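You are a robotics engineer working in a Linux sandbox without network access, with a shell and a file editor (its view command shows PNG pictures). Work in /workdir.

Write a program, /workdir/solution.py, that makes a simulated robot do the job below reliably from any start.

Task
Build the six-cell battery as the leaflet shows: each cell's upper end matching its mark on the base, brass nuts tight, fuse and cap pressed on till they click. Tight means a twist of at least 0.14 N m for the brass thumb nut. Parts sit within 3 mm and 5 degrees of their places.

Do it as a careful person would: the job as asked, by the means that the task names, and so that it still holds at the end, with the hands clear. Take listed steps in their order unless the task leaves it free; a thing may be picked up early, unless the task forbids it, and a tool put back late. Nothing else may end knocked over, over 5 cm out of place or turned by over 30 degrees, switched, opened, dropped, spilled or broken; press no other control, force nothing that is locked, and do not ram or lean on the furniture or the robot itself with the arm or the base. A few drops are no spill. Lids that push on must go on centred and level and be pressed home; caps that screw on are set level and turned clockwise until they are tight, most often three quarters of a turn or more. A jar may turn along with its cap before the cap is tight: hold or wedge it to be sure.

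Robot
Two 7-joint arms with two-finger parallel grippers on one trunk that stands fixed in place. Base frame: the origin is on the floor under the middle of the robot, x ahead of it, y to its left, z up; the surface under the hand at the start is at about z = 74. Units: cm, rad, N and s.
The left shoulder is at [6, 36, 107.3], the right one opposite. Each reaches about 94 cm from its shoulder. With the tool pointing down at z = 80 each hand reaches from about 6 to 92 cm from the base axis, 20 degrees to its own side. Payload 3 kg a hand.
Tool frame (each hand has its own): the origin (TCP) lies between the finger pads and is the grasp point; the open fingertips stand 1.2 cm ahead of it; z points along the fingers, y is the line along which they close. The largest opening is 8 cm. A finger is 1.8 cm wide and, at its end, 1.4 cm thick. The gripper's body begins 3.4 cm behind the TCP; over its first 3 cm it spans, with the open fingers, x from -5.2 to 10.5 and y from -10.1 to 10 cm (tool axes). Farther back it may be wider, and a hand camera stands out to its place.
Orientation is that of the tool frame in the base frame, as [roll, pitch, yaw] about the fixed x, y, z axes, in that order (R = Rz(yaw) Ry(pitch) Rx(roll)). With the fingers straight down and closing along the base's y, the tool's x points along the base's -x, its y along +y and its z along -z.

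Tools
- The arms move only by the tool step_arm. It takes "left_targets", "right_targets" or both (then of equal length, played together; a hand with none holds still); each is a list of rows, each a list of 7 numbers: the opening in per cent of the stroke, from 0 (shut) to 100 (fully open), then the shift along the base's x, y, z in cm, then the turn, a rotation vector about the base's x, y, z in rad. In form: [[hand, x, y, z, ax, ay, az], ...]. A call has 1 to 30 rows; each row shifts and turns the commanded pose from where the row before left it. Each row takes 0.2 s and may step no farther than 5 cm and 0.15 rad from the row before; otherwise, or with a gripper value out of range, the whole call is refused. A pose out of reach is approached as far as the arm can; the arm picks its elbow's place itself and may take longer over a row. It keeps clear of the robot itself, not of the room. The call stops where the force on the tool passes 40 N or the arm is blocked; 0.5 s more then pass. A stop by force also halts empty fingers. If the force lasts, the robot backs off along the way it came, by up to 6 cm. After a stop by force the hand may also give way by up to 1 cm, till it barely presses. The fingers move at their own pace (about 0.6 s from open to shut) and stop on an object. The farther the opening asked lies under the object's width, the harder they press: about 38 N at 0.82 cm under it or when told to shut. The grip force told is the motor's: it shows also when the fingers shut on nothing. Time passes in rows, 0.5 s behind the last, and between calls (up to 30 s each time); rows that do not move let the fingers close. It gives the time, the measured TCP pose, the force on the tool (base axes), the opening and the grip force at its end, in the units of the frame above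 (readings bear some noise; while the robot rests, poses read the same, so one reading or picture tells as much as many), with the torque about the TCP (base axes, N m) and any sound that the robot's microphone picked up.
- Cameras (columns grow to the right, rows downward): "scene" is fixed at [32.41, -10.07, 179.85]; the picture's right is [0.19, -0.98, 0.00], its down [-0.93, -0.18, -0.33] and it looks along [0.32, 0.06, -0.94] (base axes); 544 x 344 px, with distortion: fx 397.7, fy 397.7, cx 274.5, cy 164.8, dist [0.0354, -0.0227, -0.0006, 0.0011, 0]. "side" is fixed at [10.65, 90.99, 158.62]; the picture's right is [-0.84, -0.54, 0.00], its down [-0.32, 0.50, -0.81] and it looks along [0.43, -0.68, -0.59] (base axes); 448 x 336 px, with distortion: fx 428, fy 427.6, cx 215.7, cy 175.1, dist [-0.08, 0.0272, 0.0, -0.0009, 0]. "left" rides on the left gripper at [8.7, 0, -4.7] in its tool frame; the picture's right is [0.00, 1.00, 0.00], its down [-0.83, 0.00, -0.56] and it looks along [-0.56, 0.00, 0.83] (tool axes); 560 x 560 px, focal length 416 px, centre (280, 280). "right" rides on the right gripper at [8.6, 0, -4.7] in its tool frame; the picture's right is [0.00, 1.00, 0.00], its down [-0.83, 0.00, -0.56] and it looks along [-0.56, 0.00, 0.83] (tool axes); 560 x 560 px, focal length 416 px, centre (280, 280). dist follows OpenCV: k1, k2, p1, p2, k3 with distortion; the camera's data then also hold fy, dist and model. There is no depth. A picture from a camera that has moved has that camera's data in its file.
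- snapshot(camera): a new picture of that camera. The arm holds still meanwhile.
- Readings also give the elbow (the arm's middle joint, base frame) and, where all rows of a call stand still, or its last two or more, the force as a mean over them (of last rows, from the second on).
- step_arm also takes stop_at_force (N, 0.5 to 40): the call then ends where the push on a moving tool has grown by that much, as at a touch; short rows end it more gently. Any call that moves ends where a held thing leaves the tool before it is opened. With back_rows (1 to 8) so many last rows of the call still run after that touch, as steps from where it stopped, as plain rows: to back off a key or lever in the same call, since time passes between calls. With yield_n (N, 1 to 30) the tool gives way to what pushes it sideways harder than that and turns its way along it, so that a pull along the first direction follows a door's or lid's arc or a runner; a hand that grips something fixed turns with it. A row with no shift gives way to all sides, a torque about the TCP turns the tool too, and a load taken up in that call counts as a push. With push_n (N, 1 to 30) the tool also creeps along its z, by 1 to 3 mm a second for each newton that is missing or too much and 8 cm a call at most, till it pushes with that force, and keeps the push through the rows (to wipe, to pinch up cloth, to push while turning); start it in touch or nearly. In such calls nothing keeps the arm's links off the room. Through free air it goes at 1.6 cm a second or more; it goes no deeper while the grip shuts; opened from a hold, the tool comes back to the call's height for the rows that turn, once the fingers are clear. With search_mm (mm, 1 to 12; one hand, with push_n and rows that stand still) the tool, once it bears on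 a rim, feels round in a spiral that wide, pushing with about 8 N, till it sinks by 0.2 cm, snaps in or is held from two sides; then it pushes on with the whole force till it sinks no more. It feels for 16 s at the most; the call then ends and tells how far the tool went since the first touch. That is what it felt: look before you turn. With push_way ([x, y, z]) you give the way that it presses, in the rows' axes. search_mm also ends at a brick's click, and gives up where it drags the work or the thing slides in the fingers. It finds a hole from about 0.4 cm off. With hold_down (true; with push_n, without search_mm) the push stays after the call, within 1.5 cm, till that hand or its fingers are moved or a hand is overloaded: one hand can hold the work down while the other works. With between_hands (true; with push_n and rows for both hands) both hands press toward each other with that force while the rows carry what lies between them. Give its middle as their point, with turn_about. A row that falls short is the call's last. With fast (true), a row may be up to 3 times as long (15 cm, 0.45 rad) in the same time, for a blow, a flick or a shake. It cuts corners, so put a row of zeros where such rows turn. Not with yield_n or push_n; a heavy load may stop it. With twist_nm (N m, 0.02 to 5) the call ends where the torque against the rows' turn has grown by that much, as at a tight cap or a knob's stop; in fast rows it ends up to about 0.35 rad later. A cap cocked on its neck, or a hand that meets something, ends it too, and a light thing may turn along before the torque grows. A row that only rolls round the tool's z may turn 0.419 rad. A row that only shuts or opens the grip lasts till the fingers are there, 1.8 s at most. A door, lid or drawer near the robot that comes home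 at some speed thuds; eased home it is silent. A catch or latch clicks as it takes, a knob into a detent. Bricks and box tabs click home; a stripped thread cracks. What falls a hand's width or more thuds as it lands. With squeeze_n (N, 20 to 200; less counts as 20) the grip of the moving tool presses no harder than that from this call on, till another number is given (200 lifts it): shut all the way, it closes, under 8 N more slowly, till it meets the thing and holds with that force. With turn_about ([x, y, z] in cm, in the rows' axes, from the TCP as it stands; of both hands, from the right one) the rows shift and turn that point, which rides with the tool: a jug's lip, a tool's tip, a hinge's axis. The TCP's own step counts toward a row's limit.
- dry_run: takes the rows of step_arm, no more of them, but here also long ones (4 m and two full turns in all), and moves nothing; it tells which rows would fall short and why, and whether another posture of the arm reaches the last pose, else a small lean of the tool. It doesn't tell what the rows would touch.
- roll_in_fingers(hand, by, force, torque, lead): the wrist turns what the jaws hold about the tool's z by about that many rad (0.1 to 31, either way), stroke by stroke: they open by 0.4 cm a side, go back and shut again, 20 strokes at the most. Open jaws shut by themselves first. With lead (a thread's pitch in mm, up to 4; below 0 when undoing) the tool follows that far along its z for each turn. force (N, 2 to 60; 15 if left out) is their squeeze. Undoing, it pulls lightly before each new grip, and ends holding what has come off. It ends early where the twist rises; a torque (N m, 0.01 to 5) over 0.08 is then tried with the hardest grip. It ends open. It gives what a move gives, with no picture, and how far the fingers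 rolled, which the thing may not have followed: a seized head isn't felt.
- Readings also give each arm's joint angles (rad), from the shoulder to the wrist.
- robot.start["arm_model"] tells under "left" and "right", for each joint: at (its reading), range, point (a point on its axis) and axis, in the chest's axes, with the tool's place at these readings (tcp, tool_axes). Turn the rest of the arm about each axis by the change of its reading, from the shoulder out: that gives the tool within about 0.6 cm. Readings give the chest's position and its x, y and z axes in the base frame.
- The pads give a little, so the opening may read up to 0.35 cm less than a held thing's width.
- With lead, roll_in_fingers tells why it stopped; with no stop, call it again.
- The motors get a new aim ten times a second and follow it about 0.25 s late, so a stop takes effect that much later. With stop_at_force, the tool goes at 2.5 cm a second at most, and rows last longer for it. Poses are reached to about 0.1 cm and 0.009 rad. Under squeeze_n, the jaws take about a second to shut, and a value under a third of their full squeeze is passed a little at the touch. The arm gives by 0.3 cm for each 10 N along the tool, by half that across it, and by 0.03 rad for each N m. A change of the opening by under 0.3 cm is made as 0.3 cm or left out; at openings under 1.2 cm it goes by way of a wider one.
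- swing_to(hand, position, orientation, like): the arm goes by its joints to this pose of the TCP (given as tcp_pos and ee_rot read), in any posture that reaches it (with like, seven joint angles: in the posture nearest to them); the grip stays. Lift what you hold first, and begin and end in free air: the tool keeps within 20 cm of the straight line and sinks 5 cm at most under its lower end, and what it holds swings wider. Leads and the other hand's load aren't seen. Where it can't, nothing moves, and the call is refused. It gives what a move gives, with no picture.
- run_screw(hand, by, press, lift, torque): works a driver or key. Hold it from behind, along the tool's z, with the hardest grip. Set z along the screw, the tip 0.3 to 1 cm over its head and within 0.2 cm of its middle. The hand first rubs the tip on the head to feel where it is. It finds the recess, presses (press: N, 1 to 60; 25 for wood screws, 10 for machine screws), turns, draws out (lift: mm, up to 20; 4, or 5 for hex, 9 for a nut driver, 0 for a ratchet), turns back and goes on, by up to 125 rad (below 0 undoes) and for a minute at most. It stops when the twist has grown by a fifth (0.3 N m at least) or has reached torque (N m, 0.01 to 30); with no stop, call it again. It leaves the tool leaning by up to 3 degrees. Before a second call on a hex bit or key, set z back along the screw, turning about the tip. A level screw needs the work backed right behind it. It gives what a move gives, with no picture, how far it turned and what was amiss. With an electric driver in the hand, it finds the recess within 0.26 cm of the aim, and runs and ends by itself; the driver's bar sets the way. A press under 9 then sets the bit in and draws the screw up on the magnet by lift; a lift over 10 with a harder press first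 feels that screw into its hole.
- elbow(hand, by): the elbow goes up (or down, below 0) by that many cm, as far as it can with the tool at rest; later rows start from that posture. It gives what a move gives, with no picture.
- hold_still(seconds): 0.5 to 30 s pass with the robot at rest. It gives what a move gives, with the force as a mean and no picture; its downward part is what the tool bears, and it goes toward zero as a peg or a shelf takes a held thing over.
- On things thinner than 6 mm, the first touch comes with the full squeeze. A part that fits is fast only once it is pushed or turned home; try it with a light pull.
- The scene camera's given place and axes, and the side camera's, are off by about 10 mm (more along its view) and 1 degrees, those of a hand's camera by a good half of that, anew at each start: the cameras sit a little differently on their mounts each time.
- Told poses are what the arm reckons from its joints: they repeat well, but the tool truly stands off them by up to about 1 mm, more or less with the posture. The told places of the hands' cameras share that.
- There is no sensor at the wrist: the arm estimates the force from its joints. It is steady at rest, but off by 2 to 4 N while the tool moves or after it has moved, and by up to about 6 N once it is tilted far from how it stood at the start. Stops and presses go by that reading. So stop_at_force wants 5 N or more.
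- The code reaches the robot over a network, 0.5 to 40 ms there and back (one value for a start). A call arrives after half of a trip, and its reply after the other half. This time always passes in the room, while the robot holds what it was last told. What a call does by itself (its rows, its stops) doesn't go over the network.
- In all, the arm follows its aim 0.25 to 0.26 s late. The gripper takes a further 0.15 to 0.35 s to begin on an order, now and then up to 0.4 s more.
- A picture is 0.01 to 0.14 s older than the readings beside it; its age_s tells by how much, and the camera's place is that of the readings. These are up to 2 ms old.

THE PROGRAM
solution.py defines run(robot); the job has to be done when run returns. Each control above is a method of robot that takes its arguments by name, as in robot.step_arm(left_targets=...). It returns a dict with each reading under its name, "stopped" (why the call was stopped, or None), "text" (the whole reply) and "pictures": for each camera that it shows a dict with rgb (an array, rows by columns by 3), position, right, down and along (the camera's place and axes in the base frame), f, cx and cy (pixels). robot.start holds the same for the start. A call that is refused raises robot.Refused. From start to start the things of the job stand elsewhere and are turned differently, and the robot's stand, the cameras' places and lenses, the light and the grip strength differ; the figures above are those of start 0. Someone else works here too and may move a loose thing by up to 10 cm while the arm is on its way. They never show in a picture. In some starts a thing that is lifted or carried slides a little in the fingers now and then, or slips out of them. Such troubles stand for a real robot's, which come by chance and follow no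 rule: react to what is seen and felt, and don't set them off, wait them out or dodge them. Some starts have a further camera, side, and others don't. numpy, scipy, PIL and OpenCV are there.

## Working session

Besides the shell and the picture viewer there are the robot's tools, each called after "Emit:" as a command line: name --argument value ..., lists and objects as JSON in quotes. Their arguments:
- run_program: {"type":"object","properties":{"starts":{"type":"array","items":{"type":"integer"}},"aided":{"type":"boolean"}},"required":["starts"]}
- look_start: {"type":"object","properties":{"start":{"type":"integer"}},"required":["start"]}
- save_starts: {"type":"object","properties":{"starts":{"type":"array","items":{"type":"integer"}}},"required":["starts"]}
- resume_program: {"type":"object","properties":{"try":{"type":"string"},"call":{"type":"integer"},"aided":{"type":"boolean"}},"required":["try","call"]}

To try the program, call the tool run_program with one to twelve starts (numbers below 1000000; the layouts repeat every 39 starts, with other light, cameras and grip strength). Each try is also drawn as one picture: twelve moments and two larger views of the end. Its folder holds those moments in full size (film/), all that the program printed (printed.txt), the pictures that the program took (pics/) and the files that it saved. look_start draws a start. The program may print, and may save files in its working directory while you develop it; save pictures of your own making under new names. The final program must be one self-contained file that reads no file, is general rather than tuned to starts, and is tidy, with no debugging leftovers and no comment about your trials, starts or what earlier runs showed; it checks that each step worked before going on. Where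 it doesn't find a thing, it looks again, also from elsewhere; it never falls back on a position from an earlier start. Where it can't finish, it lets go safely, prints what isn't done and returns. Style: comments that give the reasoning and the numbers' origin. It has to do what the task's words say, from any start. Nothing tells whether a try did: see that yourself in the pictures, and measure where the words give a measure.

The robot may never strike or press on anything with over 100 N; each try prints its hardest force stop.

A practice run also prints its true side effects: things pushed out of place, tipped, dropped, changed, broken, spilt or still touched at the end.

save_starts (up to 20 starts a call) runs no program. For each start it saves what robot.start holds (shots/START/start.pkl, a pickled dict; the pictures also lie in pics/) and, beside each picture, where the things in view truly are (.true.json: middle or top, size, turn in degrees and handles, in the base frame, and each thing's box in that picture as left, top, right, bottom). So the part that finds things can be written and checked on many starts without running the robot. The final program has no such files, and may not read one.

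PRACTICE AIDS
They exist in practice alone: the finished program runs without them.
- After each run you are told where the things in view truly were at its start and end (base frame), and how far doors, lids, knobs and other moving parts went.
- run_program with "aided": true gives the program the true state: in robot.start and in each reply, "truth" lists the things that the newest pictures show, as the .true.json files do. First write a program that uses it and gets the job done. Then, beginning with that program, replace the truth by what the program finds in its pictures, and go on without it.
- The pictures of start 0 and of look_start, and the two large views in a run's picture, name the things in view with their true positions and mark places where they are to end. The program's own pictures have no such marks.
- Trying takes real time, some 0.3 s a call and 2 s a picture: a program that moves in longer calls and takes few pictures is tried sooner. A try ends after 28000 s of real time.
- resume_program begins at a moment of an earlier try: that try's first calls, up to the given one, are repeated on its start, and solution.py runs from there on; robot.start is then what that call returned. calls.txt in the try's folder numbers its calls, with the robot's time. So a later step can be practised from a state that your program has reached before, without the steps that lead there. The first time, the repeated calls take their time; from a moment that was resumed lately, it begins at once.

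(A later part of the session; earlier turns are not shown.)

```bash
cd /workdir && cat src/g_plan.py
```

```text
# ---------------------------------------------------------------------------
# Planning: how to take a part, and how to hold the tool where it goes.
# Choices are ranked by costs, which are judgements and not measures: 0.1 is a matter of
# taste, 1 is a noticeable risk (as a lean of 30 degrees is), and 4 or more is a last resort.
# ---------------------------------------------------------------------------

def strip_holds(width, thickness):
    # Held 4 cm toward the camera, a strip has its near post under the camera's strut,
    # where the hand is highest, so it can be guided far down the posts.
    return [((x * np.cos(yaw), 0, thickness / 2), yaw + np.pi, width, thickness / 2 - 0.2, 0.1 * abs(x - 4))
            for x in (4, 3, 5.5, 7, 8.2, 1.5, 0, -2, -4, -6.5, -8.2) for yaw in (0, np.pi)]


ALL_ROUND = np.arange(24) * 15 * DEG
# Ways to hold each kind: the point between the pads, the tool's yaw, the width there, the
# least height of the fingertips over the part's underside, and a cost.
HOLDS = {
    BASE: [((x, 0, 8.5), yaw, 0.5, 7.8, 0) for x in (-POST_X, POST_X) for yaw in (np.pi / 2, -np.pi / 2)],
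    LINK: strip_holds(2.8, 0.6), BLACK: strip_holds(2.8, 1.2), GREY: strip_holds(2.8, 1.2),
    COVER: strip_holds(3.2, 1.0),
    # The board is too thin for its edges; it is held by its fuse block, or else by its socket.
    # By their ends, these can be taken even if the board has rolled over far.
    BOARD: [((x, 0, 1.0), k * np.pi / 2, widths[k % 2], 0.5, cost + (0.3 * (x * (1 - k) > 0), 2)[k % 2])
            for x, widths, cost in ((FUSE_X, (1.4, 3.6), 0), (SOCKET_X, (0.84, 1.6), 1.5)) for k in range(4)],
    # Held this high, a cell stands in its hole before the hand comes down to the posts.
    **{kind: [((0, 0, 6.1), yaw, 2.1, 5.2, 0) for yaw in ALL_ROUND] for kind in CELLS},
    NUT: [((0, 0, 0.75), yaw, 1.95, 0.18, 0) for yaw in ALL_ROUND],
    CAP: [((0, 0, 1.0), k * np.pi / 2, (1.35, 2.15)[k % 2], 0.5, (0.3, 0)[k % 2]) for k in range(4)],
    FUSE: [*[((0, -0.35, 0.45), yaw, 2.85, 0.13, 0) for yaw in (np.pi / 2, -np.pi / 2)],
           *[((0, 0, 0.45), yaw, 3.2, 0.13, 0.5) for yaw in (0, np.pi)]],
}
# Leans about the line of closing. Over the table the camera comes down at 25 degrees one way,
# the box on the hand's back at 45 the other way.
PITCHES = np.array([0, 8, -8, 15, -15, 23, -23, 31, -31, 39, -39, 48, -48]) * DEG
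# Turns (about the tool's x and z) off a square grip; the jaws bring the part round as they shut.
SKEWS = np.array([(0, 0), (9, 0), (-9, 0), (17, 0), (-17, 0), (26, 0), (-26, 0), (0, 22), (0, -22),
                  (12, 22), (12, -22), (-12, 22), (-12, -22)]) * DEG


def toppled_holds(kind, lie):
    """Holds for a toppled part, in its rest frame: across it, best at its top end, or from top to bottom.

    The latter may be off its middle, for what has rolled up against something.
    A strip is held toward one end, which leaves the other end for the other hand."""
    if kind.long:
        holds = []
        for x in (-6.5, SOCKET_X) if kind is BOARD else (-6.5, -4, 4, 6.5):
            section = apply(lie, kind.surface[np.abs(kind.surface[:, 0] - x) < 0.7])
            middle, (_, width, height) = (section.min(0) + section.max(0)) / 2, np.ptp(section, axis=0)
            floor = max(middle[2] - 0.6, min(middle[2] - 0.2, 0.4))
            holds += [(middle, yaw, width, floor, 0.1 * abs(x)) for yaw in (0, np.pi) if width > 0.5]
        return holds
    length, width, height = np.ptp(apply(lie, kind.corners), axis=0)
    floor = max(height / 2 - 0.8, 0.1)
    places = ((2.5, 0), (0, 1), (-2.5, 1.2)) if kind in CELLS else ((0, 0),)
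    return [*[((x, 0, height / 2), yaw, width, floor, cost) for x, cost in places for yaw in (0, np.pi)],
            *[((0, y, height / 2), yaw, length, floor, (kind in CELLS) + 2 * abs(y))
              for y in (0, 0.4 * width, -0.4 * width) for yaw in (np.pi / 2, -np.pi / 2)]]


class Grasp:
    """One way to take a part: the tool's pose, and the part's pose in the shut jaws."""

    def __init__(self, part, hold, pitch, skew):
        point, yaw, self.width, floor, cost = hold
        self.part, self.square = part, not skew.any()
        lie = part.kind.lie(part.pose)
        # The lower corner of a fingertip, 0.9 from its middle, just keeps its height.
        ahead = TIP - (point[2] - floor - 0.9 * abs(np.sin(pitch))) / np.cos(pitch)
        centred = inverse(lie) @ pose(point, tool_axes(yaw, lean_toward(yaw, pitch)))
        self.opening = min(self.width + 1.2 + 1.5 * abs(skew[1]), STROKE)
        tool = part.pose @ centred @ pose(axes=turn((skew[0], 0, skew[1]))) @ pose((0, 0, -ahead))
        # A finger that dips beside the part has to stay over what the part rests on.
        rests_on = max(apply(part.pose, part.kind.corners)[:, 2].min(), TABLE - 0.1) + 0.05
        lowest = apply(tool, finger_points(self.opening))[:, 2].min()
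        shallow = max(rests_on - lowest, 0) / max(-tool[2, 2], 0.3)
        self.tool = tool @ pose((0, 0, -shallow))
        self.held = inverse(centred @ pose((0, 0, -ahead - shallow)))
        self.bite, self.tips = point[2] * 2 - floor - shallow, apply(self.tool, [(0, y, TIP) for y in (-2, 2)])
        self.cost = cost + 2 * lean_of(tool) + 4 * np.abs(skew).sum() + 2 * shallow
        if toppled(lie) and not part.kind.long:
            # What counts more is the tool's lean after a quarter turn toward upright; 75 degrees is too much.
            self.cost += 6 * min(lean_of(centred) - tilt_of(lie) + np.pi / 2, 75 * DEG) - 1.5 * lean_of(tool) - 5


def grasps(part, skewed):
    """Square grasps, or skewed ones, that leave the pads at least 3 mm of the part."""
    kind = BASE if part.kind in BUILT else part.kind
    if kind in (BASE, *CELLS) and skewed:
        return []
    skews = SKEWS[1:None if kind in (CAP, FUSE) else 7] if skewed else SKEWS[:1]
    holds = toppled_holds(kind, kind.lie(part.pose)) if toppled(part.pose) else HOLDS[kind]
    found = [Grasp(part, hold, pitch, skew) for hold in holds for skew in skews
             for pitch in PITCHES[:1 if kind is BASE else None]]
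    return [grasp for grasp in found if grasp.bite > 0.3]


def crowding(relief, tool, opening):
    """A cost for how near the hand comes to things; None if it would touch a known one."""
    hand, fingers = apply(tool, HAND), apply(tool, finger_points(opening))
    if headroom(relief.narrow, hand) < 0.3 or headroom(relief.narrow, fingers) < -0.15:
        return None
    room = headroom(relief.wide, hand)
    return (0.5 * np.clip(1.2 - room, 0, 1) + 4 * (room < 0.3) + 0.3 * (headroom(relief.wide, fingers) < -0.15)
            + 1.5 * np.clip(0.5 - headroom(relief.clutter, hand), 0, 2.5)
            + 1.5 * np.clip(-0.2 - headroom(relief.clutter, fingers), 0, 1.5))


def strain(arm, tool):
    """A cost for how near a pose is to the ends of the arm's reach and of its wrist's turn."""
    cramped = max(33 - distance(tool[:2, 3], arm.shoulder[:2]), 0)
    return 0.1 * (max(4 - arm.reach_left(tool), 0) + cramped) + 0.15 * (arm.wrist_turn(tool) / np.pi * 2) ** 2


class Step:
    """A part's place on the battery; heights are its underside's, over the base's underside.

    It meets the battery at mouth, is on its way in once it is bite lower, and ends at seat.
    force is what that may take."""

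    def __init__(self, kind, x, mouth, bite, seat, force):
        self.kind, self.x, self.mouth, self.bite, self.seat, self.force = kind, x, mouth, bite, seat, force
        self.upright = FUSE_UP if kind is FUSE else np.eye(4)
        shape = [Prism('purple', 2.85, 0.84, 0, 1.95, 0.05)] if kind is FUSE else kind.shape
        self.shape = [prism.moved(x, seat) for prism in shape]

    def place(self, battery, z, spin=0.0):
        """The part's pose at a height. It stays level: a fitted lean is mostly the fit's error."""
        return level(apply(battery, (self.x, 0, z)), yaw_of(battery) + spin) @ self.upright

    def feet(self, where):
        """The points of the part's underside that have to be right: its holes, or its middle."""
        return apply(where @ inverse(self.upright), np.outer((-1, 1), EX) * (POST_X if self.kind.long else 0.3))

    def spins(self, arm, battery, held):
        """The turns about the upright at which the part may go on."""
        if self.kind in (BOARD, COVER):
            return [0.0]
        tool = self.place(battery, self.mouth) @ inverse(held)
        if self.kind is NUT:
            # As far anticlockwise as the wrist goes, ready for the first stroke.
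            return [150 * DEG - arm.wrist_turn(tool)]
        # The fingers that hold a cell have to stand across the row.
        spin = yaw_of(battery) + np.pi / 2 - np.arctan2(tool[1, 1], tool[0, 1]) if self.kind in CELLS else 0.0
        return [spin, spin + np.pi]


# The leaflet's order. The base's marks read + - + - + - along x, and the board's socket and
# the cover's small window go to the + end. Seats follow from the parts' thicknesses.
MARKS = (PLUS, MINUS) * 3
STEPS = [Step(LINK, 0, POST_TOP, 0.6, 1.0, 7), Step(BLACK, 0, POST_TOP, 0.6, 1.6, 7),
         *[Step(kind, x, 2.8, 0.6, 1.6, 12) for kind, x in zip(MARKS, CELL_X)],
         Step(GREY, 0, POST_TOP, 0.6, 7.6, 8), Step(BOARD, 0, POST_TOP, 0.6, 8.8, 7),
         Step(COVER, 0, POST_TOP, 0.6, 9.0, 7),
         *[Step(NUT, x, POST_TOP, 0.15, NUT_SEAT, 12) for x in (POST_X, -POST_X)],
         # The fuse's catch stops it 8 mm in, and the arm then gives way by up to 3 mm.
         Step(FUSE, FUSE_X, 11.7, 0.3, 10.5, 14), Step(CAP, SOCKET_X, 10.8, 0.2, 10.1, 10)]
# The battery after so many steps.
BUILT = [BASE]
for next_step in STEPS:
    # From above, it is the cover that gives the battery away, once that is on.
    BUILT.append(Kind('base', BUILT[-1].shape + next_step.shape, 1, floor=0.25,
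                      sign=len(BUILT[-1].shape) if next_step.kind is COVER else BUILT[-1].sign))


def puts(arm, held, step, battery, relief):
    """(cost, spin, height of release) for all clear ways to put a held part on, cheapest first."""
    found = []
    for spin in step.spins(arm, battery, held):
        tool = step.place(battery, step.seat, spin) @ inverse(held)
        # A nut is turned by the wrist, so it needs upright fingers; a fuse lay flat, so it can't have them.
        if abs(tool[2, 1]) > 0.12 or lean_of(tool) > {NUT: 4, FUSE: 72}.get(step.kind, 25) * DEG:
            continue
        # Only with the camera on top are the fuse's blades and its slots both seen edge on.
        if step.kind is FUSE and tool[2, 0] < 0:
            continue
        # The two lowest strips may be let go early: the posts guide them the rest of the way.
        early = max(0.3 - headroom(relief.wide, apply(tool, HAND)), 0)
        ends = [tool, step.place(battery, step.mouth + 2, spin) @ inverse(held)]
        if early > (5 if step.kind in (LINK, BLACK) else 0):
            continue
        # The cap's catch begins 2.5 mm over its seat; a click from there would lock it that high.
        early += 0.25 * (step.kind is CAP)
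        if all(map(arm.might_reach, ends)) and arm.wrist_clear(relief, tool):
            lean = 0 if step.kind is FUSE else lean_of(tool)
            # From the side of the cells that are in already, the camera sees little of the next one.
            hidden = step.kind in CELLS and step.x > CELL_X[0] and tool[:3, 0] @ battery[:3, 0] < 0
            found.append((0.4 * early + lean + 0.5 * hidden + strain(arm, tool), spin, step.seat + early))
    return sorted(found)


def restings(kind, held, opening):
    """(lie, tool pose in the rest frame) for the ways to set a held part down, most upright first.

    The tool leans about its line of closing as far as the table lets it. What is then less than
    30 degrees short of a side falls onto that side; a tall cell has to stand straight."""
    found = {}
    for pitch in np.arange(-70, 71) * DEG:
        tool = pose(axes=tool_axes(0, lean_toward(0, pitch)))
        low = apply(tool, np.vstack([apply(held, kind.corners), finger_points(opening)]))[:, 2].min()
        tool = shifted(tool, -low * EZ)
        flat = kind.flat(tool @ held, 0)
        askew, rank = tilt_of(kind.rest_frame(tool @ held)), round(tilt_of(flat) / np.pi * 2)
        if apply(tool, HAND)[:, 2].min() > 0.4 and askew < (6 if kind in CELLS else 30) * DEG:
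            option = askew + 0.01 * abs(pitch), kind.lie(flat), inverse(kind.rest_frame(flat)) @ tool
            found[rank] = min(found.get(rank, option), option, key=lambda option: option[0])
    return [found[rank][1:] for rank in sorted(found) if rank < 2 or kind.long]


def meeting(giver):
    """(giver's tool pose, the other hand's grasp) for passing a strip on so that it is held from its top.

    The hands meet high over the table's middle, with the strip pointing away from the robot."""
    kind, taker, options = giver.load.kind, giver.other, []
    for yaw, roll in itertools.product((0, np.pi), np.arange(8) * np.pi / 4):
        part = Part(kind, level((48, 0, 100), yaw) @ pose(axes=turn(roll * EX)) @ pose(-kind.middle))
        giving = part.pose @ inverse(giver.held)
        own = cKDTree(apply(giving, np.vstack([HAND, finger_points(giver.width + 1.3)])))
        for hold in HOLDS[kind]:
            grasp = Grasp(Part(kind, pose(90 * EZ)), hold, 0, np.zeros(2))
            grasp.part, grasp.tool = part, part.pose @ inverse(grasp.held)
            hands = (giver, giving), (taker, grasp.tool)
            # Each hand points toward the other one's side, and stays 1.5 cm from it.
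            if (all(arm.sign * tool[1, 2] < -0.3 and arm.might_reach(tool) for arm, tool in hands)
                    and own.query(apply(grasp.tool, np.vstack([HAND, finger_points(grasp.width + 2)])))[0].min() > 1.5):
                near = max(8 - distance(giving[:3, 3], grasp.tool[:3, 3]), 0)
                options.append((hold[-1] + near + sum(lean_of(tool) ** 2 + 0.2 * tool[0, 0] for _, tool in hands),
                                giving, grasp))
    return next((option[1:] for option in sorted(options, key=lambda option: option[0])[:6]
                 if giver.reaches(option[1]) and taker.reaches(option[2].tool)), None)


class Bench:
    """What is known to lie where, and the choices that follow from it."""

    # Setting a part down and taking it again is worth about this much in the costs above.
    DETOUR = 2.0

    def __init__(self, arms):
        self.arms, self.room, self.battery, self.loose = arms, None, None, []
        # The fingertips' places in grasps that came to nothing, and finds that a close look disproved.
        self.blocked, self.decoys = [], []
        self.setbacks = 0

    def setback(self, grasp, why):
        """Note a grasp that came to nothing, so that another is preferred next time. Gives the trouble."""
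        self.blocked += list(grasp.tips)
        self.setbacks += 1
        return Trouble(why)

    def relief(self, without=None):
        return Relief(self.room, [part for part in (self.battery, *self.loose) if part is not without])

    def hiding(self, part):
        return hiding([other for other in (self.battery, *self.loose) if other is not part], part.middle)

    def picks(self, part, relief, skewed):
        """(cost, arm, grasp) for all clear ways to take a part, cheapest first."""
        found = []
        for grasp in grasps(part, skewed):
            able = [arm for arm in self.arms if arm.might_reach(grasp.tool)]
            # The last 3 cm go along the fingers, so that stretch is checked at both ends.
            if able and crowding(relief, grasp.tool @ pose((0, 0, -3)), grasp.opening) is not None:
                cost = crowding(relief, grasp.tool, grasp.opening)
                if cost is not None:
                    cost += sum(np.exp(-np.linalg.norm(grasp.tips - place, axis=1).min() / 2) for place in self.blocked)
                    sight = np.linspace(part.middle + EZ, apply(grasp.tool, CAMERA[:3, 3] - 5 * EZ), 20)
                    cost += 1.5 * (headroom(relief.narrow, sight) < 0)
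                    found += [(grasp.cost + cost + strain(arm, grasp.tool), arm, grasp) for arm in able]
        return sorted(found, key=lambda pick: pick[0])

    def any_pick(self, part, relief):
        """The cheapest way to take a part that the robot's dry run allows, or None."""
        found = self.picks(part, relief, False)
        if not found or found[0][0] > 1.5:
            found = sorted(found + self.picks(part, relief, True), key=lambda pick: pick[0])
        return next((pick for pick in found[:12] if pick[1].reaches(pick[2].tool)), None)

    def direct_pick(self, part, step, without, tries=8):
        """The same, among the ways that let the part go straight on to its place."""
        relief, ways = self.relief(without), []
        for cost, arm, grasp in self.picks(part, relief, False):
            for more, spin, height in puts(arm, grasp.held, step, self.battery.pose, relief):
                goal = step.place(self.battery.pose, height, spin) @ inverse(grasp.held)
                ways.append((cost + more, arm, grasp, goal))
        return next((way[:3] for way in sorted(ways, key=lambda way: way[0])[:tries]
                     if way[1].reaches(way[2].tool, shifted(way[3], 5 * EZ), way[3])), None)

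    def next_pick(self, step, parts):
        """The best way to take one of the parts, or else to take something that is in its way."""
        options = [self.direct_pick(part, step, part) for part in parts if step]
        options = [option for option in options if option]
        if min([option[0] for option in options], default=9) > self.DETOUR:
            others = filter(None, [self.any_pick(part, self.relief(part)) for part in parts])
            options += [(cost + self.DETOUR, arm, grasp) for cost, arm, grasp in others]
        if min([option[0] for option in options], default=9) > 2 * self.DETOUR:
            options += [option for part in parts for option in self.clearing_picks(part)]
        return min(options, key=lambda option: option[0], default=None)

    def clearing_picks(self, part):
        """Ways to take a neighbour that keeps the hand from a part."""
        near = {other: Relief(self.room, [other]) for other in self.loose
                if other is not part and other.gap(part.middle) < 18}
        fixed = Relief(self.room, [self.battery] * (part is not self.battery))
        ways = []
        for cost, _, grasp in [*self.picks(part, fixed, False)[:60], *self.picks(part, fixed, True)[:60]]:
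            blockers = [other for other, relief in near.items() if crowding(relief, grasp.tool, grasp.opening) is None]
            if blockers:
                ways.append((cost + 1.5 * self.DETOUR * len(blockers), blockers))
        tried = []
        for cost, blockers in sorted(ways, key=lambda way: way[0]):
            for other in blockers:
                if other not in tried:
                    tried.append(other)
                    pick = self.any_pick(other, self.relief(other))
                    if pick:
                        return [(cost + pick[0], *pick[1:])]
        return []

    def best_drag(self, part):
        """(cost, arm, tool pose, shift) for drawing a part to where it can be taken, or None.

        The shut fingertips bear on its top, so the hand may stand at any turn, and needs no room beside it.
        They lean a little, as their edges grip better than their flat ends."""
        if part.kind in CELLS and not toppled(part.pose):
            return None
        relief, points = self.relief(part), part.points
        touches = []
        for x, yaw, pitch in itertools.product((0, 5, -5)[:3 if part.kind.long else 1], ALL_ROUND, PITCHES[1:]):
            place = apply(part.pose, part.kind.middle + x * EX)
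            place[2] = points[np.linalg.norm(points[:, :2] - place[:2], axis=1) < 1.2, 2].max()
            axes = tool_axes(yaw, lean_toward(yaw, pitch))
            tool = pose(place - axes @ (0.9 * np.sign(pitch), 0, TIP), axes)
            cost = crowding(relief, tool, 0)
            if cost is not None:
                touches += [(cost + abs(pitch) + 0.1 * abs(x) + strain(arm, tool), arm, tool)
                            for arm in self.arms if arm.might_reach(tool)]
        touches.sort(key=lambda touch: touch[0])
        ways = []
        for bearing, length in itertools.product(ALL_ROUND[::2], (3, 6, 10)):
            shift = length * np.array([np.cos(bearing), np.sin(bearing), 0])
            # Its first centimetre aside, the way has to be no higher than what the part lies on.
            swept = (points[::8] * (1, 1, 0) + np.linspace(shift / length, shift, length)[:, None]).reshape(-1, 3)
            swept[:, 2] = points[:, 2].min() + 0.3
            if headroom(relief.narrow, swept) > 0:
                in_the_way = np.mean(relief.clutter[map_cells(swept)] > swept[:, 2] - TABLE)
                ways.append((0.1 * length + 10 * in_the_way, shift))
        best = np.inf,
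        for cost, shift in sorted(ways, key=lambda way: way[0]):
            pick = cost < best[0] - 1 and self.picks(Part(part.kind, shifted(part.pose, shift)), relief, False)
            for more, arm, tool in touches[:40] if pick else ():
                end = shifted(tool, shift)
                total = cost + pick[0][0] + more
                if total < best[0] and crowding(relief, end, 0) is not None and arm.reaches(tool, end):
                    best = total, arm, tool, shift
        return best if best[0] < np.inf else None

    def best_put(self, arm, step):
        """(spin, height of release) for the part in the hand, or None if it can't go on as it is held."""
        for _, spin, height in puts(arm, arm.held, step, self.battery.pose, self.relief(arm.load)):
            goal = step.place(self.battery.pose, height, spin) @ inverse(arm.held)
            if arm.reaches(shifted(goal, 5 * EZ), goal):
                return spin, height
        return None

    def best_spot(self, arm, part, lie, resting, opening, first_cost, judge, cramped=False):
        """(cost, tool pose) for setting a part down on the bare table, or None.

        first_cost rates a spot quickly; judge, which is slow, rates the part lying there.
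        cramped leaves less room round the part, and goes beyond the middle that both hands reach well."""
        relief = self.relief(part)
        taken = cv2.dilate(((relief.narrow > 0) | ~self.room.bare).astype(np.uint8), disc(0.6 if cramped else 1.5))
        footprint = apply(lie, part.kind.surface[::len(part.kind.surface) // 150])
        options = []
        xs, ys = ((36, 78), (-40, 37)) if cramped else ((40, 74), (-30, 27))
        for x, y in itertools.product(np.arange(*xs, 2.0), np.arange(*ys, 2.0)):
            here = []
            for yaw in yaw_of(part.pose) + np.arange(12) * 30 * DEG:
                spot = level((x, y, TABLE), yaw)
                tool = spot @ resting
                if not taken[map_cells(apply(spot, footprint))].any() and arm.might_reach(tool):
                    cost = crowding(relief, tool, opening)
                    if cost is not None and arm.wrist_clear(relief, tool):
                        lying = Part(part.kind, spot @ lie)
                        here.append((cost + strain(arm, tool) + first_cost(lying), tool, lying))
            options += sorted(here, key=lambda option: option[0])[:None if part.kind.alike or toppled(lie) else 1]
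        best = np.inf, None
        for cost, tool, lying in sorted(options, key=lambda option: option[0])[:60]:
            # Good enough is good enough: each judgement takes a few dry runs.
            if cost + 1.0 > best[0]:
                break
            cost += judge(lying)
            if cost < best[0] and arm.reaches(shifted(tool, 8 * EZ), tool):
                best = cost, tool
        return None if best[1] is None else best

    def staging_spot(self, arm, step):
        """Where to set the part in the hand down: ready for this step, or else out of the way."""
        part = arm.load
        others = [cKDTree(other.points[::20, :2]) for other in (self.battery, *self.loose) if other is not part]
        finished = Relief(self.room, [Part(BUILT[-1], self.battery.pose), *[p for p in self.loose if p is not part]])
        wanted = step and part.kind is step.kind

        def first_cost(lying):
            # The hand is 20 cm wide, so parts within half of that hinder each other, tall ones most.
            gaps = np.array([tree.query(lying.middle[:2])[0] for tree in others])
            tall = part.kind in CELLS and not wanted
            # The place that it has just been taken from was no good.
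            again = distance(lying.middle, part.middle) < 4
            return (again + 0.02 * distance(lying.middle[:2], (56, 0)) + 0.15 * max(11 - gaps[0], 0)
                    + (0.2 if tall else 0.02) * np.maximum(12 - gaps, 0).sum())

        def judge(lying):
            ready = wanted and not toppled(lying.pose)
            pick = self.direct_pick(lying, step, part, 2) if ready else self.any_pick(lying, finished)
            return pick[0] if pick else 20

        opening = min(arm.width + 1.2, STROKE)
        spots = (self.best_spot(arm, part, *way, opening, first_cost, judge, cramped)
                 for way in restings(part.kind, arm.held, opening) for cramped in (False, True))
        return next(filter(None, spots), None)

    def awkwardness(self, base):
        """A quick cost for building where a base stands: too far, too near, or hemming parts in."""
        posts = apply(base.pose, [(x, 0, 0) for x in (-POST_X, POST_X)])
        far = max(distance(post[:2], arm.shoulder[:2]) for post in posts for arm in self.arms)
        ring = (posts[:, None] + 13 * np.array([EX, -EX, EY, -EY])).reshape(-1, 3)
        gaps = [np.linalg.norm(np.maximum(np.abs(apply(inverse(base.pose), part.middle)[:2]) - (9, 0), 0))
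                for part in self.loose]
        # Upright fingers reach 80 cm from a shoulder; 4 are kept in hand.
        return (0.6 * max(far - 76, 0) + 0.5 * max(38 - posts[:, 0].min(), 0)
                + 0.5 * max(self.room.leaflets[map_cells(ring)].max() - 6, 0)
                + 0.3 * np.maximum(8 - np.array(gaps), 0).sum())

    def dead_ends(self, base):
        """A slow cost for what could not be done at all with the base standing there."""
        relief, fuse = Relief(self.room, [Part(BUILT[-1], base.pose)]), STEPS[-2]
        held = Grasp(Part(FUSE, pose(TABLE * EZ)), HOLDS[FUSE][0], 23 * DEG, np.zeros(2)).held
        fuse_fits = any(arm.reaches(fuse.place(base.pose, height, spin) @ inverse(held)) for arm in self.arms
                        for _, spin, height in puts(arm, held, fuse, base.pose, relief))
        relief = Relief(self.room, [base])
        stuck = [part for part in self.loose if base.gap(part.middle) < 12
                 and not any(self.picks(part, relief, skewed) for skewed in (False, True))]
        return 10 * (len(stuck) + (not fuse_fits))

    def better_site(self):
        """(arm, grasp, tool pose) for moving the base to a handier place, or None if it may stay."""
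        base = self.battery
        staying = self.awkwardness(base) + self.dead_ends(base)
        if staying < 1.5 * self.DETOUR:
            return None

        def first_cost(other):
            move = difference(base.pose, other.pose)
            return self.awkwardness(other) + 0.06 * np.linalg.norm(move[:2]) + 0.5 * abs(move[5])

        options = []
        for cost, arm, grasp in self.picks(base, self.relief(base), False)[:3]:
            spot = arm.reaches(grasp.tool) and self.best_spot(
                arm, base, np.eye(4), inverse(grasp.held), grasp.opening, first_cost, self.dead_ends)
            if spot and cost + spot[0] + 0.5 * self.DETOUR < staying:
                options.append((cost + spot[0], arm, grasp, spot[1]))
        return min(options, key=lambda option: option[0])[1:] if options else None

    def hemmed_in(self):
        """The loose parts that would be a good deal harder to take once the battery is built."""
        def cost(part, battery):
            return min([pick[0] for pick in self.picks(part, Relief(self.room, [battery]), False)], default=9)

        built = Part(BUILT[-1], self.battery.pose)
        return [part for part in self.loose if part.kind not in (LINK, BLACK) and self.battery.gap(part.middle) < 12
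                and cost(part, built) > cost(part, self.battery) + (0.3 if part.kind is NUT else 1.2)]
```

```bash
cd /workdir && cat src/h_job.py
```

```text
# ---------------------------------------------------------------------------
# Handling: looking, taking, setting down
# ---------------------------------------------------------------------------

# The left camera's places (x, y) and the tool's lean for looking the bench over; the right
# ones are mirrored. From 42 cm up, they show every place from several sides.
SURVEY = [(x, y, pitch) for k, (x, pitch) in enumerate([(36, 14), (38, -30), (46, -18), (62, -18)])
          for y in (32, 18, 4)[::(-1) ** k]]
# Each further survey looks from a little elsewhere: a shift, and a turn.
ELSEWHERE = [((0, 0, 0), 0), ((4, 6, -4), -20), ((-2, -5, -6), 15), ((6, 10, 2), 30)]


def camera_at(place, yaw, pitch):
    axes = tool_axes(yaw, lean_toward(yaw, pitch))
    return pose(place - axes @ CAMERA[:3, 3], axes)


def rough_base(views):
    """The base's pose, give or take a half turn, from views whose cameras are not yet calibrated.

    The cover and the leaflet's pictures are of its colour, so its shape is fitted, to one view at a time."""
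    found = []
    for guess, _ in proposals(BASE, views, 3):
        fits = [confirm(BASE, [view], at_height(guess, TABLE), [1, 1, 1, 0.01, 0.01, 0.1], (1.5, 1, 0.5, 0.25, 0.1))
                for view in best_views(BASE, views, guess)]
        if fits:
            where = max(fits, key=lambda fit: fit[1])[0]
            found.append((level((*where[:2, 3], TABLE), yaw_of(where)), np.mean([score for _, score in fits])))
    log('ROUGH', [(w[:2, 3], round(s, 2)) for w, s in found])  #DBG
    if not found:
        raise Trouble('the base was not found')
    return max(found, key=lambda fit: fit[1])[0]


def marks_agree(views, base):
    """Whether the marks on the base read as the leaflet has them: red for plus, black for minus."""
    area = block_points((-0.75, 0.75), (MARK_Y - 0.3, MARK_Y + 0.3), (1, 1), 0.15)
    for x, kind in zip(CELL_X, MARKS):
        points = apply(base, area + (x, 0, 0))
        colours = np.hstack([view.colours(view.project(points)[None])[:, view.sees(points)] for view in views])
        if not colours.size or (likeness(colours, 'red').sum() > likeness(colours, 'black').sum()) != (kind is PLUS):
            return False
    return True


class Handling:
    def __init__(self, robot):
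        self.rig = Rig(robot)
        self.arms = [Arm(self.rig, side) for side in ('left', 'right')]
        self.arms[1].other, self.arms[0].other = self.arms
        self.bench = Bench(self.arms)
        self.surveys, self.done = 0, 0

    def go(self, arm, target):
        """Up, across and down to the target, or to the lowest place over it that is 1.5 cm clear."""
        arm.other.park()
        relief = self.bench.relief(arm.load)
        heights = np.maximum(relief.wide, relief.clutter)
        points = np.vstack([HAND, finger_points(arm.opening)])
        if arm.load:
            points = np.vstack([points, apply(arm.held, arm.load.kind.surface[::10])])

        def lack(tool):
            return max(1.5 - headroom(heights, apply(tool, points)), 0)

        target = shifted(target, lack(target) * EZ)
        if distance(arm.aim[:2, 3], target[:2, 3]) > 15 and arm.load is not self.bench.battery:
            # On a long way, keep over a standing cell's height: one may have been moved.
            heights = np.maximum(heights, 7.6)
        for top in np.arange(min(arm.aim[2, 3], target[2, 3]), 112, 1.0):
            up, over = (at_height(end, max(end[2, 3], top)) for end in (arm.aim, target))
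            if not any(lack(tool) > 0.05 for tool in [up, *arm.path(up, over, 1.5)]):
                break
        # A row's pause at each corner keeps the arm from cutting it.
        corners = [corner for corner, end in ((up, arm.aim), (over, target)) if corner[2, 3] > end[2, 3] + 0.01] * 2
        arm.move(*sorted(corners, key=lambda corner: corner is over), target)

    def views_from(self, arm, tool, spread):
        """Two views, from spread cm to both sides of a tool pose, the nearer one first."""
        places = [tool @ pose((0, y, 0)) for y in (-spread, spread)]
        views = []
        for place in sorted(places, key=lambda place: distance(place[:3, 3], arm.aim[:3, 3])):
            # At the end of its reach the arm looks from a little nearer.
            inward = unit((arm.shoulder - place[:3, 3]) * (1, 1, 0))
            self.go(arm, shifted(place, inward * max(1.5 - arm.reach_left(place), 0)))
            views.append(arm.look())
        return views

    def calibrate(self, arm, views, base):
        """Learn the error of a camera's mount from views all round the base."""
        camera = arm.camera

        def fitted(guess, views):
            camera.mount = np.eye(4)
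            # The mount's shift and its turn nearly make up for each other, so the fit settles slowly.
            where, share = fit(BASE.shape, views, guess, [1, 1, 0.002, 0.003, 0.003, 0.1],
                               (1.5, 1, *(0.5, 0.25, 0.1, 0.05) * 3), with_mount=True)
            return where, share * painted_share(BASE, views, where)

        middle = base[:3, 3] + 3 * EZ
        # Turning the wrist shows the mount's error across the tool, leaning it the error along it.
        stands = [(0, 26), (-24, 30), (14, 34), (-12, 24), (-30, 26), (0, 36), (-34, 34)]
        close = []
        for k, wrist in enumerate((-145, -100, -50, 0, 50, 100, 145)[::arm.sign]):
            for pitch, span in stands[k % 3:] + stands[:k % 3]:
                tool = camera_at(middle, arm.bearing(middle) + (wrist - 45 * arm.sign) * DEG, pitch * DEG)
                tool = shifted(tool, -span * (tool @ CAMERA)[:3, 2])
                hand = apply(tool, np.vstack([HAND, TIP * EZ]))
                # The room isn't mapped yet, so the hand stays high and well short of the leaflets.
                if arm.might_reach(tool) and hand[:, 2].min() > 89 and np.all(hand[:, 0] < 58 + hand[:, 2] / 4):
                    arm.move(tool)
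                    close.append(arm.look())
                    break
        arm.park()
        views = close + best_views(BASE, [view for view in views if view.camera is camera], base)
        guess = max((base, base @ level((0, 0, 0), np.pi)), key=lambda guess: fitted(guess, views)[1])
        where, score = fitted(guess, views)
        worst = min(painted_share(BASE, [view], where) for view in close)
        log('CAL', arm.side, len(close), round(score, 2), round(worst, 2), difference(np.eye(4), camera.mount), difference(CAMERA, camera.seat)[:3], marks_agree(views, where))  #DBG
        if score < BASE.floor or worst < 0.4 or not marks_agree(views, where):
            raise Trouble('the base did not look the same from all sides')
        camera.calibrated = True

    def find_battery(self, views):
        """Find the base with all that is on it so far, and tell its ends apart."""
        before = self.bench.battery
        # The next part may be on already.
        for kind in BUILT[self.done:self.done + 2]:
            found = search(kind, views, 1, [], [before.pose] if before else [])
            if found:
                break
        else:
            raise Trouble('the base was not found')
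        # Once parts hide its marks, it is taken to point the way it did.
        ends = [level((*found[0].middle[:2], TABLE), yaw_of(found[0].pose) + flip) for flip in (0, np.pi)]
        ends = [end for end in ends if (end[:3, 0] @ before.pose[:3, 0] > 0 if self.done else marks_agree(views, end))]
        if not ends:
            raise Trouble('the marks on the base could not be read')
        self.bench.battery = Part(BUILT[self.done], ends[0])
        self.bench.battery.score = found[0].score  #DBG

    def missing(self, kind):
        """How many parts of a kind are neither on the battery, nor in a hand, nor seen on the bench."""
        parts = [*self.bench.loose, *[arm.load for arm in self.arms if arm.load]]
        return sum(step.kind is kind for step in STEPS[self.done:]) - sum(part.kind is kind for part in parts)

    def overview(self):
        """Views of the whole bench from both hands; they end parked."""
        shift, yaw = ELSEWHERE[self.surveys % len(ELSEWHERE)]
        self.surveys += 1
        views = []
        for arm in self.arms[::-1]:
            arm.park()
        for arm in self.arms:
            own = []
            if not arm.load and arm.opening < STROKE:
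                arm.grip(STROKE)
            for x, y, pitch in SURVEY:
                arm.swing(camera_at(np.add((x, y, 116), shift) * (1, arm.sign, 1), arm.sign * yaw * DEG, pitch * DEG))
                own.append(arm.look())
            arm.park()
            if not arm.camera.calibrated:
                arm.camera.white = table_colour([view.rgb for view in own])
            views += own
        log('SURVEYED')  #DBG
        return views

    def find_parts(self, views, known, last_seen):
        """Add the missing parts that these views show to the loose ones."""
        bench = self.bench

        def find(kind, **how):
            decoys = [part for part in bench.decoys if part.kind is kind]
            bench.loose += search(kind, views, self.missing(kind), known + bench.loose + decoys, **how)

        for kind in KIT:
            find(kind, last_seen=[part.pose for part in last_seen if part.kind is kind])
        # What is still missing may lie in warm light, have toppled, or been taken for a decoy by mistake.
        find(GREY, paint='neutral')
        for kind in KIT:
            for lie in kind.lies()[1:None if kind.long else 2]:
                find(kind, lie=lie)
        bench.decoys = [part for part in bench.decoys if not self.missing(part.kind)]

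    def survey(self, placed=()):
        """Find the battery and all loose parts afresh. placed are parts that may be on the battery, as steps."""
        views, bench = self.overview(), self.bench
        for arm in self.arms:
            if not arm.camera.calibrated:
                self.calibrate(arm, views, rough_base(views))
        self.find_battery(views)
        known = [bench.battery, *[Part(step.kind, step.place(bench.battery.pose, step.seat)) for step in placed]]
        last_seen, bench.loose = bench.loose, []
        self.find_parts(views, known, last_seen)
        # A hand might run into a part that isn't known, so any that is missing is worth a second look at once.
        if sum(map(self.missing, KIT)) > len(placed):
            self.find_parts(self.overview(), known, last_seen)
        bench.room = Room(views, known + bench.loose, bench.room)
        report(self)  #DBG

    def inspect(self, arm, grasp):
        """Measure a part from close by."""
        part, kind, hidden_by = grasp.part, grasp.part.kind, self.bench.hiding(grasp.part)
        arm.opening = max(grasp.opening, 6)
        views = self.views_from(arm, grasp.tool @ pose((0, 0, -9)), 4)
        where, score = match(kind, views, part.pose, 0.6, hidden_by)
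        if kind in SMALL and score > PRESENT:
            where = likeliest_lie(kind, views, where, hidden_by)
        # Upside down, the grey holder differs only in its holes' size, and still scores fairly well.
        if kind is GREY or kind.long and kind in KIT and (score < 0.55 or toppled(where)):
            where = likeliest_lie(kind, views, where, hidden_by, (where, score))
        if kind in TOP_MARKS and abs(where[2, 2]) > 0.7:
            where = right_way_up(kind, views, where, hidden_by)
        score = confirm(kind, views, where, [0.01] * 6, (0.07,), hidden_by)[1]
        log('INSPECT', kind.name, round(score, 2), where[:3, 3], round(tilt_of(where) / DEG), difference(part.pose, where))  #DBG
        # On its side a strip is a plain wall, much like a tray's, so it has to fit better.
        if score < (1.6 if kind.long and toppled(where) else 1.25) * kind.floor:
            self.bench.loose.remove(part)
            self.bench.decoys.append(part)
            raise Trouble(f'the {kind.name} is not where it seemed to be')
        # The camera looks at a slant, so an error in height is one in place too; a shelf's height is exact.
        frame = kind.rest_frame(where)
        shelf = shelf_under(views, frame, [*hidden_by, *Part(kind, where).solids()])
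        part.square = tilt_of(frame) < 7 * DEG and frame[2, 3] < shelf + 0.4
        if kind in SMALL and part.square:
            where = kind.flat(where, shelf)
            where = fit(kind.shape, views, where, [0.3, 0.3, 1e-3, 1e-4, 1e-4, 0.05 if kind.alike else 1e-3],
                        (0.3, 0.15, 0.07), hidden_by, kind.rest_frame(where))[0]
        part.pose, part.inspected = kind.over_table(where), True

    def take(self, arm, grasp):
        part = grasp.part
        before = grasp.tool @ pose((0, 0, -3))
        arm.opening = grasp.opening
        self.go(arm, before)
        if not arm.move(before, stop_at_force=8):
            raise self.bench.setback(grasp, f'the hand did not get to the {part.kind.name}')
        # One more look, from so near that little can change before the fingers shut.
        view, hidden_by = arm.look(), self.bench.hiding(part)
        where, score = confirm(part.kind, [view], part.pose, [0.2, 0.2, 0.003, 0.001, 0.001, 0.01],
                               (0.2, 0.1, 0.05), hidden_by, level(part.middle, 0))
        if view.sees(part.points, hidden_by).mean() < 0.3:
            where, score = part.pose, 1.0
        log('TAKE', arm.side, part.kind.name, round(score, 2), 'cost', round(grasp.cost, 1), 'lean', round(lean_of(grasp.tool) / DEG), grasp.square, difference(part.pose, where))  #DBG
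        if score < PRESENT:
            raise self.bench.setback(grasp, f'the {part.kind.name} is no longer where it was')
        tool = shifted(grasp.tool, apply(where, part.kind.middle) - part.middle)
        # If a finger lands on something, it may still fit in beside the part with 2 mm to spare.
        for opening in (grasp.opening, grasp.opening - 0.8):
            if opening < arm.opening:
                arm.grip(opening)
            if arm.move(tool, pace=0.3, stop_at_force=7):
                break
            if distance(arm.pose[:3, 3], tool[:3, 3]) < min(0.35, grasp.bite / 2):
                arm.move(arm.aim @ pose((0, 0, -0.1)))
                break
            arm.move(tool @ pose((0, 0, -3)))
        else:
            raise self.bench.setback(grasp, f'the fingers met something beside the {part.kind.name}')
        as_it_lay = inverse(arm.pose) @ where
        width = arm.grip(0, squeeze_n=200)
        log('GRIP', width, grasp.width)  #DBG
        # Held by two edges, a part reads wider; the pads give by up to 0.35.
        if not max(grasp.width - 0.5, 0.25) < width < grasp.width + 0.8:
            arm.grip(grasp.opening)
            arm.move(before)
            raise self.bench.setback(grasp, f'the fingers did not get hold of the {part.kind.name}')
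        # The jaws centre the part between them; along them it stays where it was.
        off = apply(as_it_lay, part.kind.middle) - apply(grasp.held, part.kind.middle)
        arm.load, arm.held = part, shifted(grasp.held, off * (1, 0, 1) * grasp.square)
        part.square &= grasp.square
        self.bench.setbacks = 0
        if part is not self.bench.battery:
            self.bench.loose.remove(part)
            # Slowly, until a cell is out of its rack.
            arm.move(shifted(arm.aim, 3.5 * EZ), pace=1.2)
            self.measure_load(arm, as_it_lay)

    def measure_load(self, arm, *other_guesses):
        """See how the part sits in the fingers. Gives the view, with the part hiding what is behind it."""
        view, kind = arm.look(past_load=False), arm.load.kind
        pads = view.tool @ pose((0, 0, 0.6))
        # A cell or the fuse may be partly in its hole.
        hidden_by = self.bench.battery.solids(-0.06) if kind in (*CELLS, FUSE) else ()

        def fitted(held, spread, frame=pads, reaches=(0.3, 0.15, 0.07, 0.04)):
            where, merit = confirm(kind, [view], view.tool @ held, spread, reaches, hidden_by, frame)
            return inverse(view.tool) @ where, merit

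        held, score = arm.held, 0.0
        if kind in SMALL and arm.load.square:
            # One view tells a small part's distance and lean poorly. They are known better from
            # how it was taken, so at first it is only thought to have slid down.
            up = (view.tool @ arm.held)[:3, 2]
            across = unit(np.cross(pads[:3, 1], up))
            frame = pose(pads[:3, 3], np.column_stack([across, np.cross(up, across), up]))
            spread = [0.03 if kind is FUSE else 0.002, 0.05, 0.2, 0.001, 0.001, 0.02 if kind.alike else 0.001]
            # Narrow searches from several starts, as the battery behind it is full of edges.
            held, score = max((fitted(arm.held @ pose(-slide * EZ), spread, frame, (0.15, 0.07, 0.04))
                               for slide in (0, -0.15, 0.15, 0.3, 0.5)), key=lambda fit: fit[1])
            score *= 1.5
        # Between flat pads a part can slide along them and swing about the line of closing.
        slid = [pose((x, 0, 0.6 + z), turn(swing * EY)) @ pose((0, 0, -0.6)) @ arm.held
                for swing in (0, 0.12, -0.12, 0.3, -0.3, 0.6, -0.6) for x, z in ((0, 0), (0, 0.5), (0.5, 0), (-0.5, 0))]
        k = -1  #DBG
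        for k, guess in enumerate([slid[0], *other_guesses, *slid[1:]]):
            if score > PLAIN:
                break
            askew = 0.1 if 0 < k <= len(other_guesses) else 0.01
            found, merit = fitted(guess, [0.3, 0.1, 0.3, askew, 0.1, askew])
            # A small box looks much the same after a swing, so a swing has to earn its place.
            merit *= 1 - 0.6 * min(np.linalg.norm(difference(arm.held, found)[3:]), 0.6) * (k > len(other_guesses))
            if merit > score:
                held, score, arm.load.square = found, merit, False
        change = inverse(arm.held @ pose(kind.middle)) @ held @ pose(kind.middle)  #DBG
        log('HELD', kind.name, round(score, 2), k, difference(np.eye(4), change))  #DBG
        # A cell that has gone down behind its neighbours is taken to sit as it did.
        hidden = kind in CELLS and view.sees(apply(view.tool @ arm.held, kind.surface), hidden_by).mean() < 0.5
        if score >= PRESENT:
            arm.held = held
        elif not hidden:
            raise Trouble(f'the {kind.name} could not be made out in the fingers')
        view.solids += Part(kind, view.tool @ arm.held).solids()
        return view

    def hand_over(self, giver, giving, grasp):
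        """Pass the part to the other hand, and bring that one upright."""
        taker, part = giver.other, giver.load
        giver.move(at_height(giver.aim, max(giver.aim[2, 3], 100)), giving)
        # The part may have slid on the way.
        self.measure_load(giver)
        tool = giver.pose @ giver.held @ inverse(grasp.held)
        before = tool @ pose((0, 0, -9))
        taker.opening = grasp.width + 2
        taker.move(before)
        if taker.move(tool, pace=0.6, stop_at_force=7) and abs(taker.grip(0, squeeze_n=200) - grasp.width) < 0.5:
            taker.load, taker.held, giver.load = part, grasp.held, None
        # Whichever hand is empty now makes way.
        empty, full = (giver, taker) if taker.load else (taker, giver)
        empty.grip(min(empty.width + 1.3, STROKE))
        empty.move(empty.aim @ pose((0, 0, -9)), pace=1.5)
        empty.move(empty.home)
        empty.swing(empty.home)
        full.move(pose(full.aim[:3, 3], tool_axes(yaw_and_lean(full.aim[:3, :3])[0])))
        self.measure_load(full)
        log('HANDED', full.side, full is taker)  #DBG

    def drag(self, arm, tool, shift):
        """Bear on a part with the shut fingertips, and draw it over the table."""
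        arm.opening = 0
        self.go(arm, shifted(tool, EZ))
        arm.move(shifted(tool, -0.3 * EZ), pace=0.3, stop_at_force=6)
        arm.move(shifted(arm.aim, shift), pace=0.5, push_n=7, push_way=[0, 0, -1])
        arm.move(shifted(arm.aim, 3 * EZ), pace=1.5)

    def let_go(self, arm):
        if arm.load:
            arm.load = None
            arm.grip(arm.width + 1.3)
        arm.move(shifted(arm.aim, 3 * EZ), pace=1.5)

    def set_down(self, arm, tool):
        part = arm.load
        self.go(arm, tool)
        if part is not self.bench.battery:
            # It may have slid on the way. Then the tool stops that much higher; a swing needs a new plan.
            before = arm.held
            self.measure_load(arm)
            if part.kind in CELLS and np.linalg.norm(difference(before, arm.held)[3:]) > 5 * DEG:
                return
            low = [apply(tool @ held, part.kind.corners)[:, 2].min() for held in (before, arm.held)]
            tool = shifted(tool, max(low[0] - low[1], 0) * EZ)
        arm.move(shifted(tool, 0.05 * EZ), pace=0.5, stop_at_force=6)
        part.pose = part.kind.flat(arm.pose @ arm.held, TABLE)
        part.inspected = False
        log('DOWN', part.kind.name, part.pose[:3, 3], round(yaw_of(part.pose) / DEG))  #DBG
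        if part is not self.bench.battery:
            self.bench.loose.append(part)
        self.let_go(arm)
```

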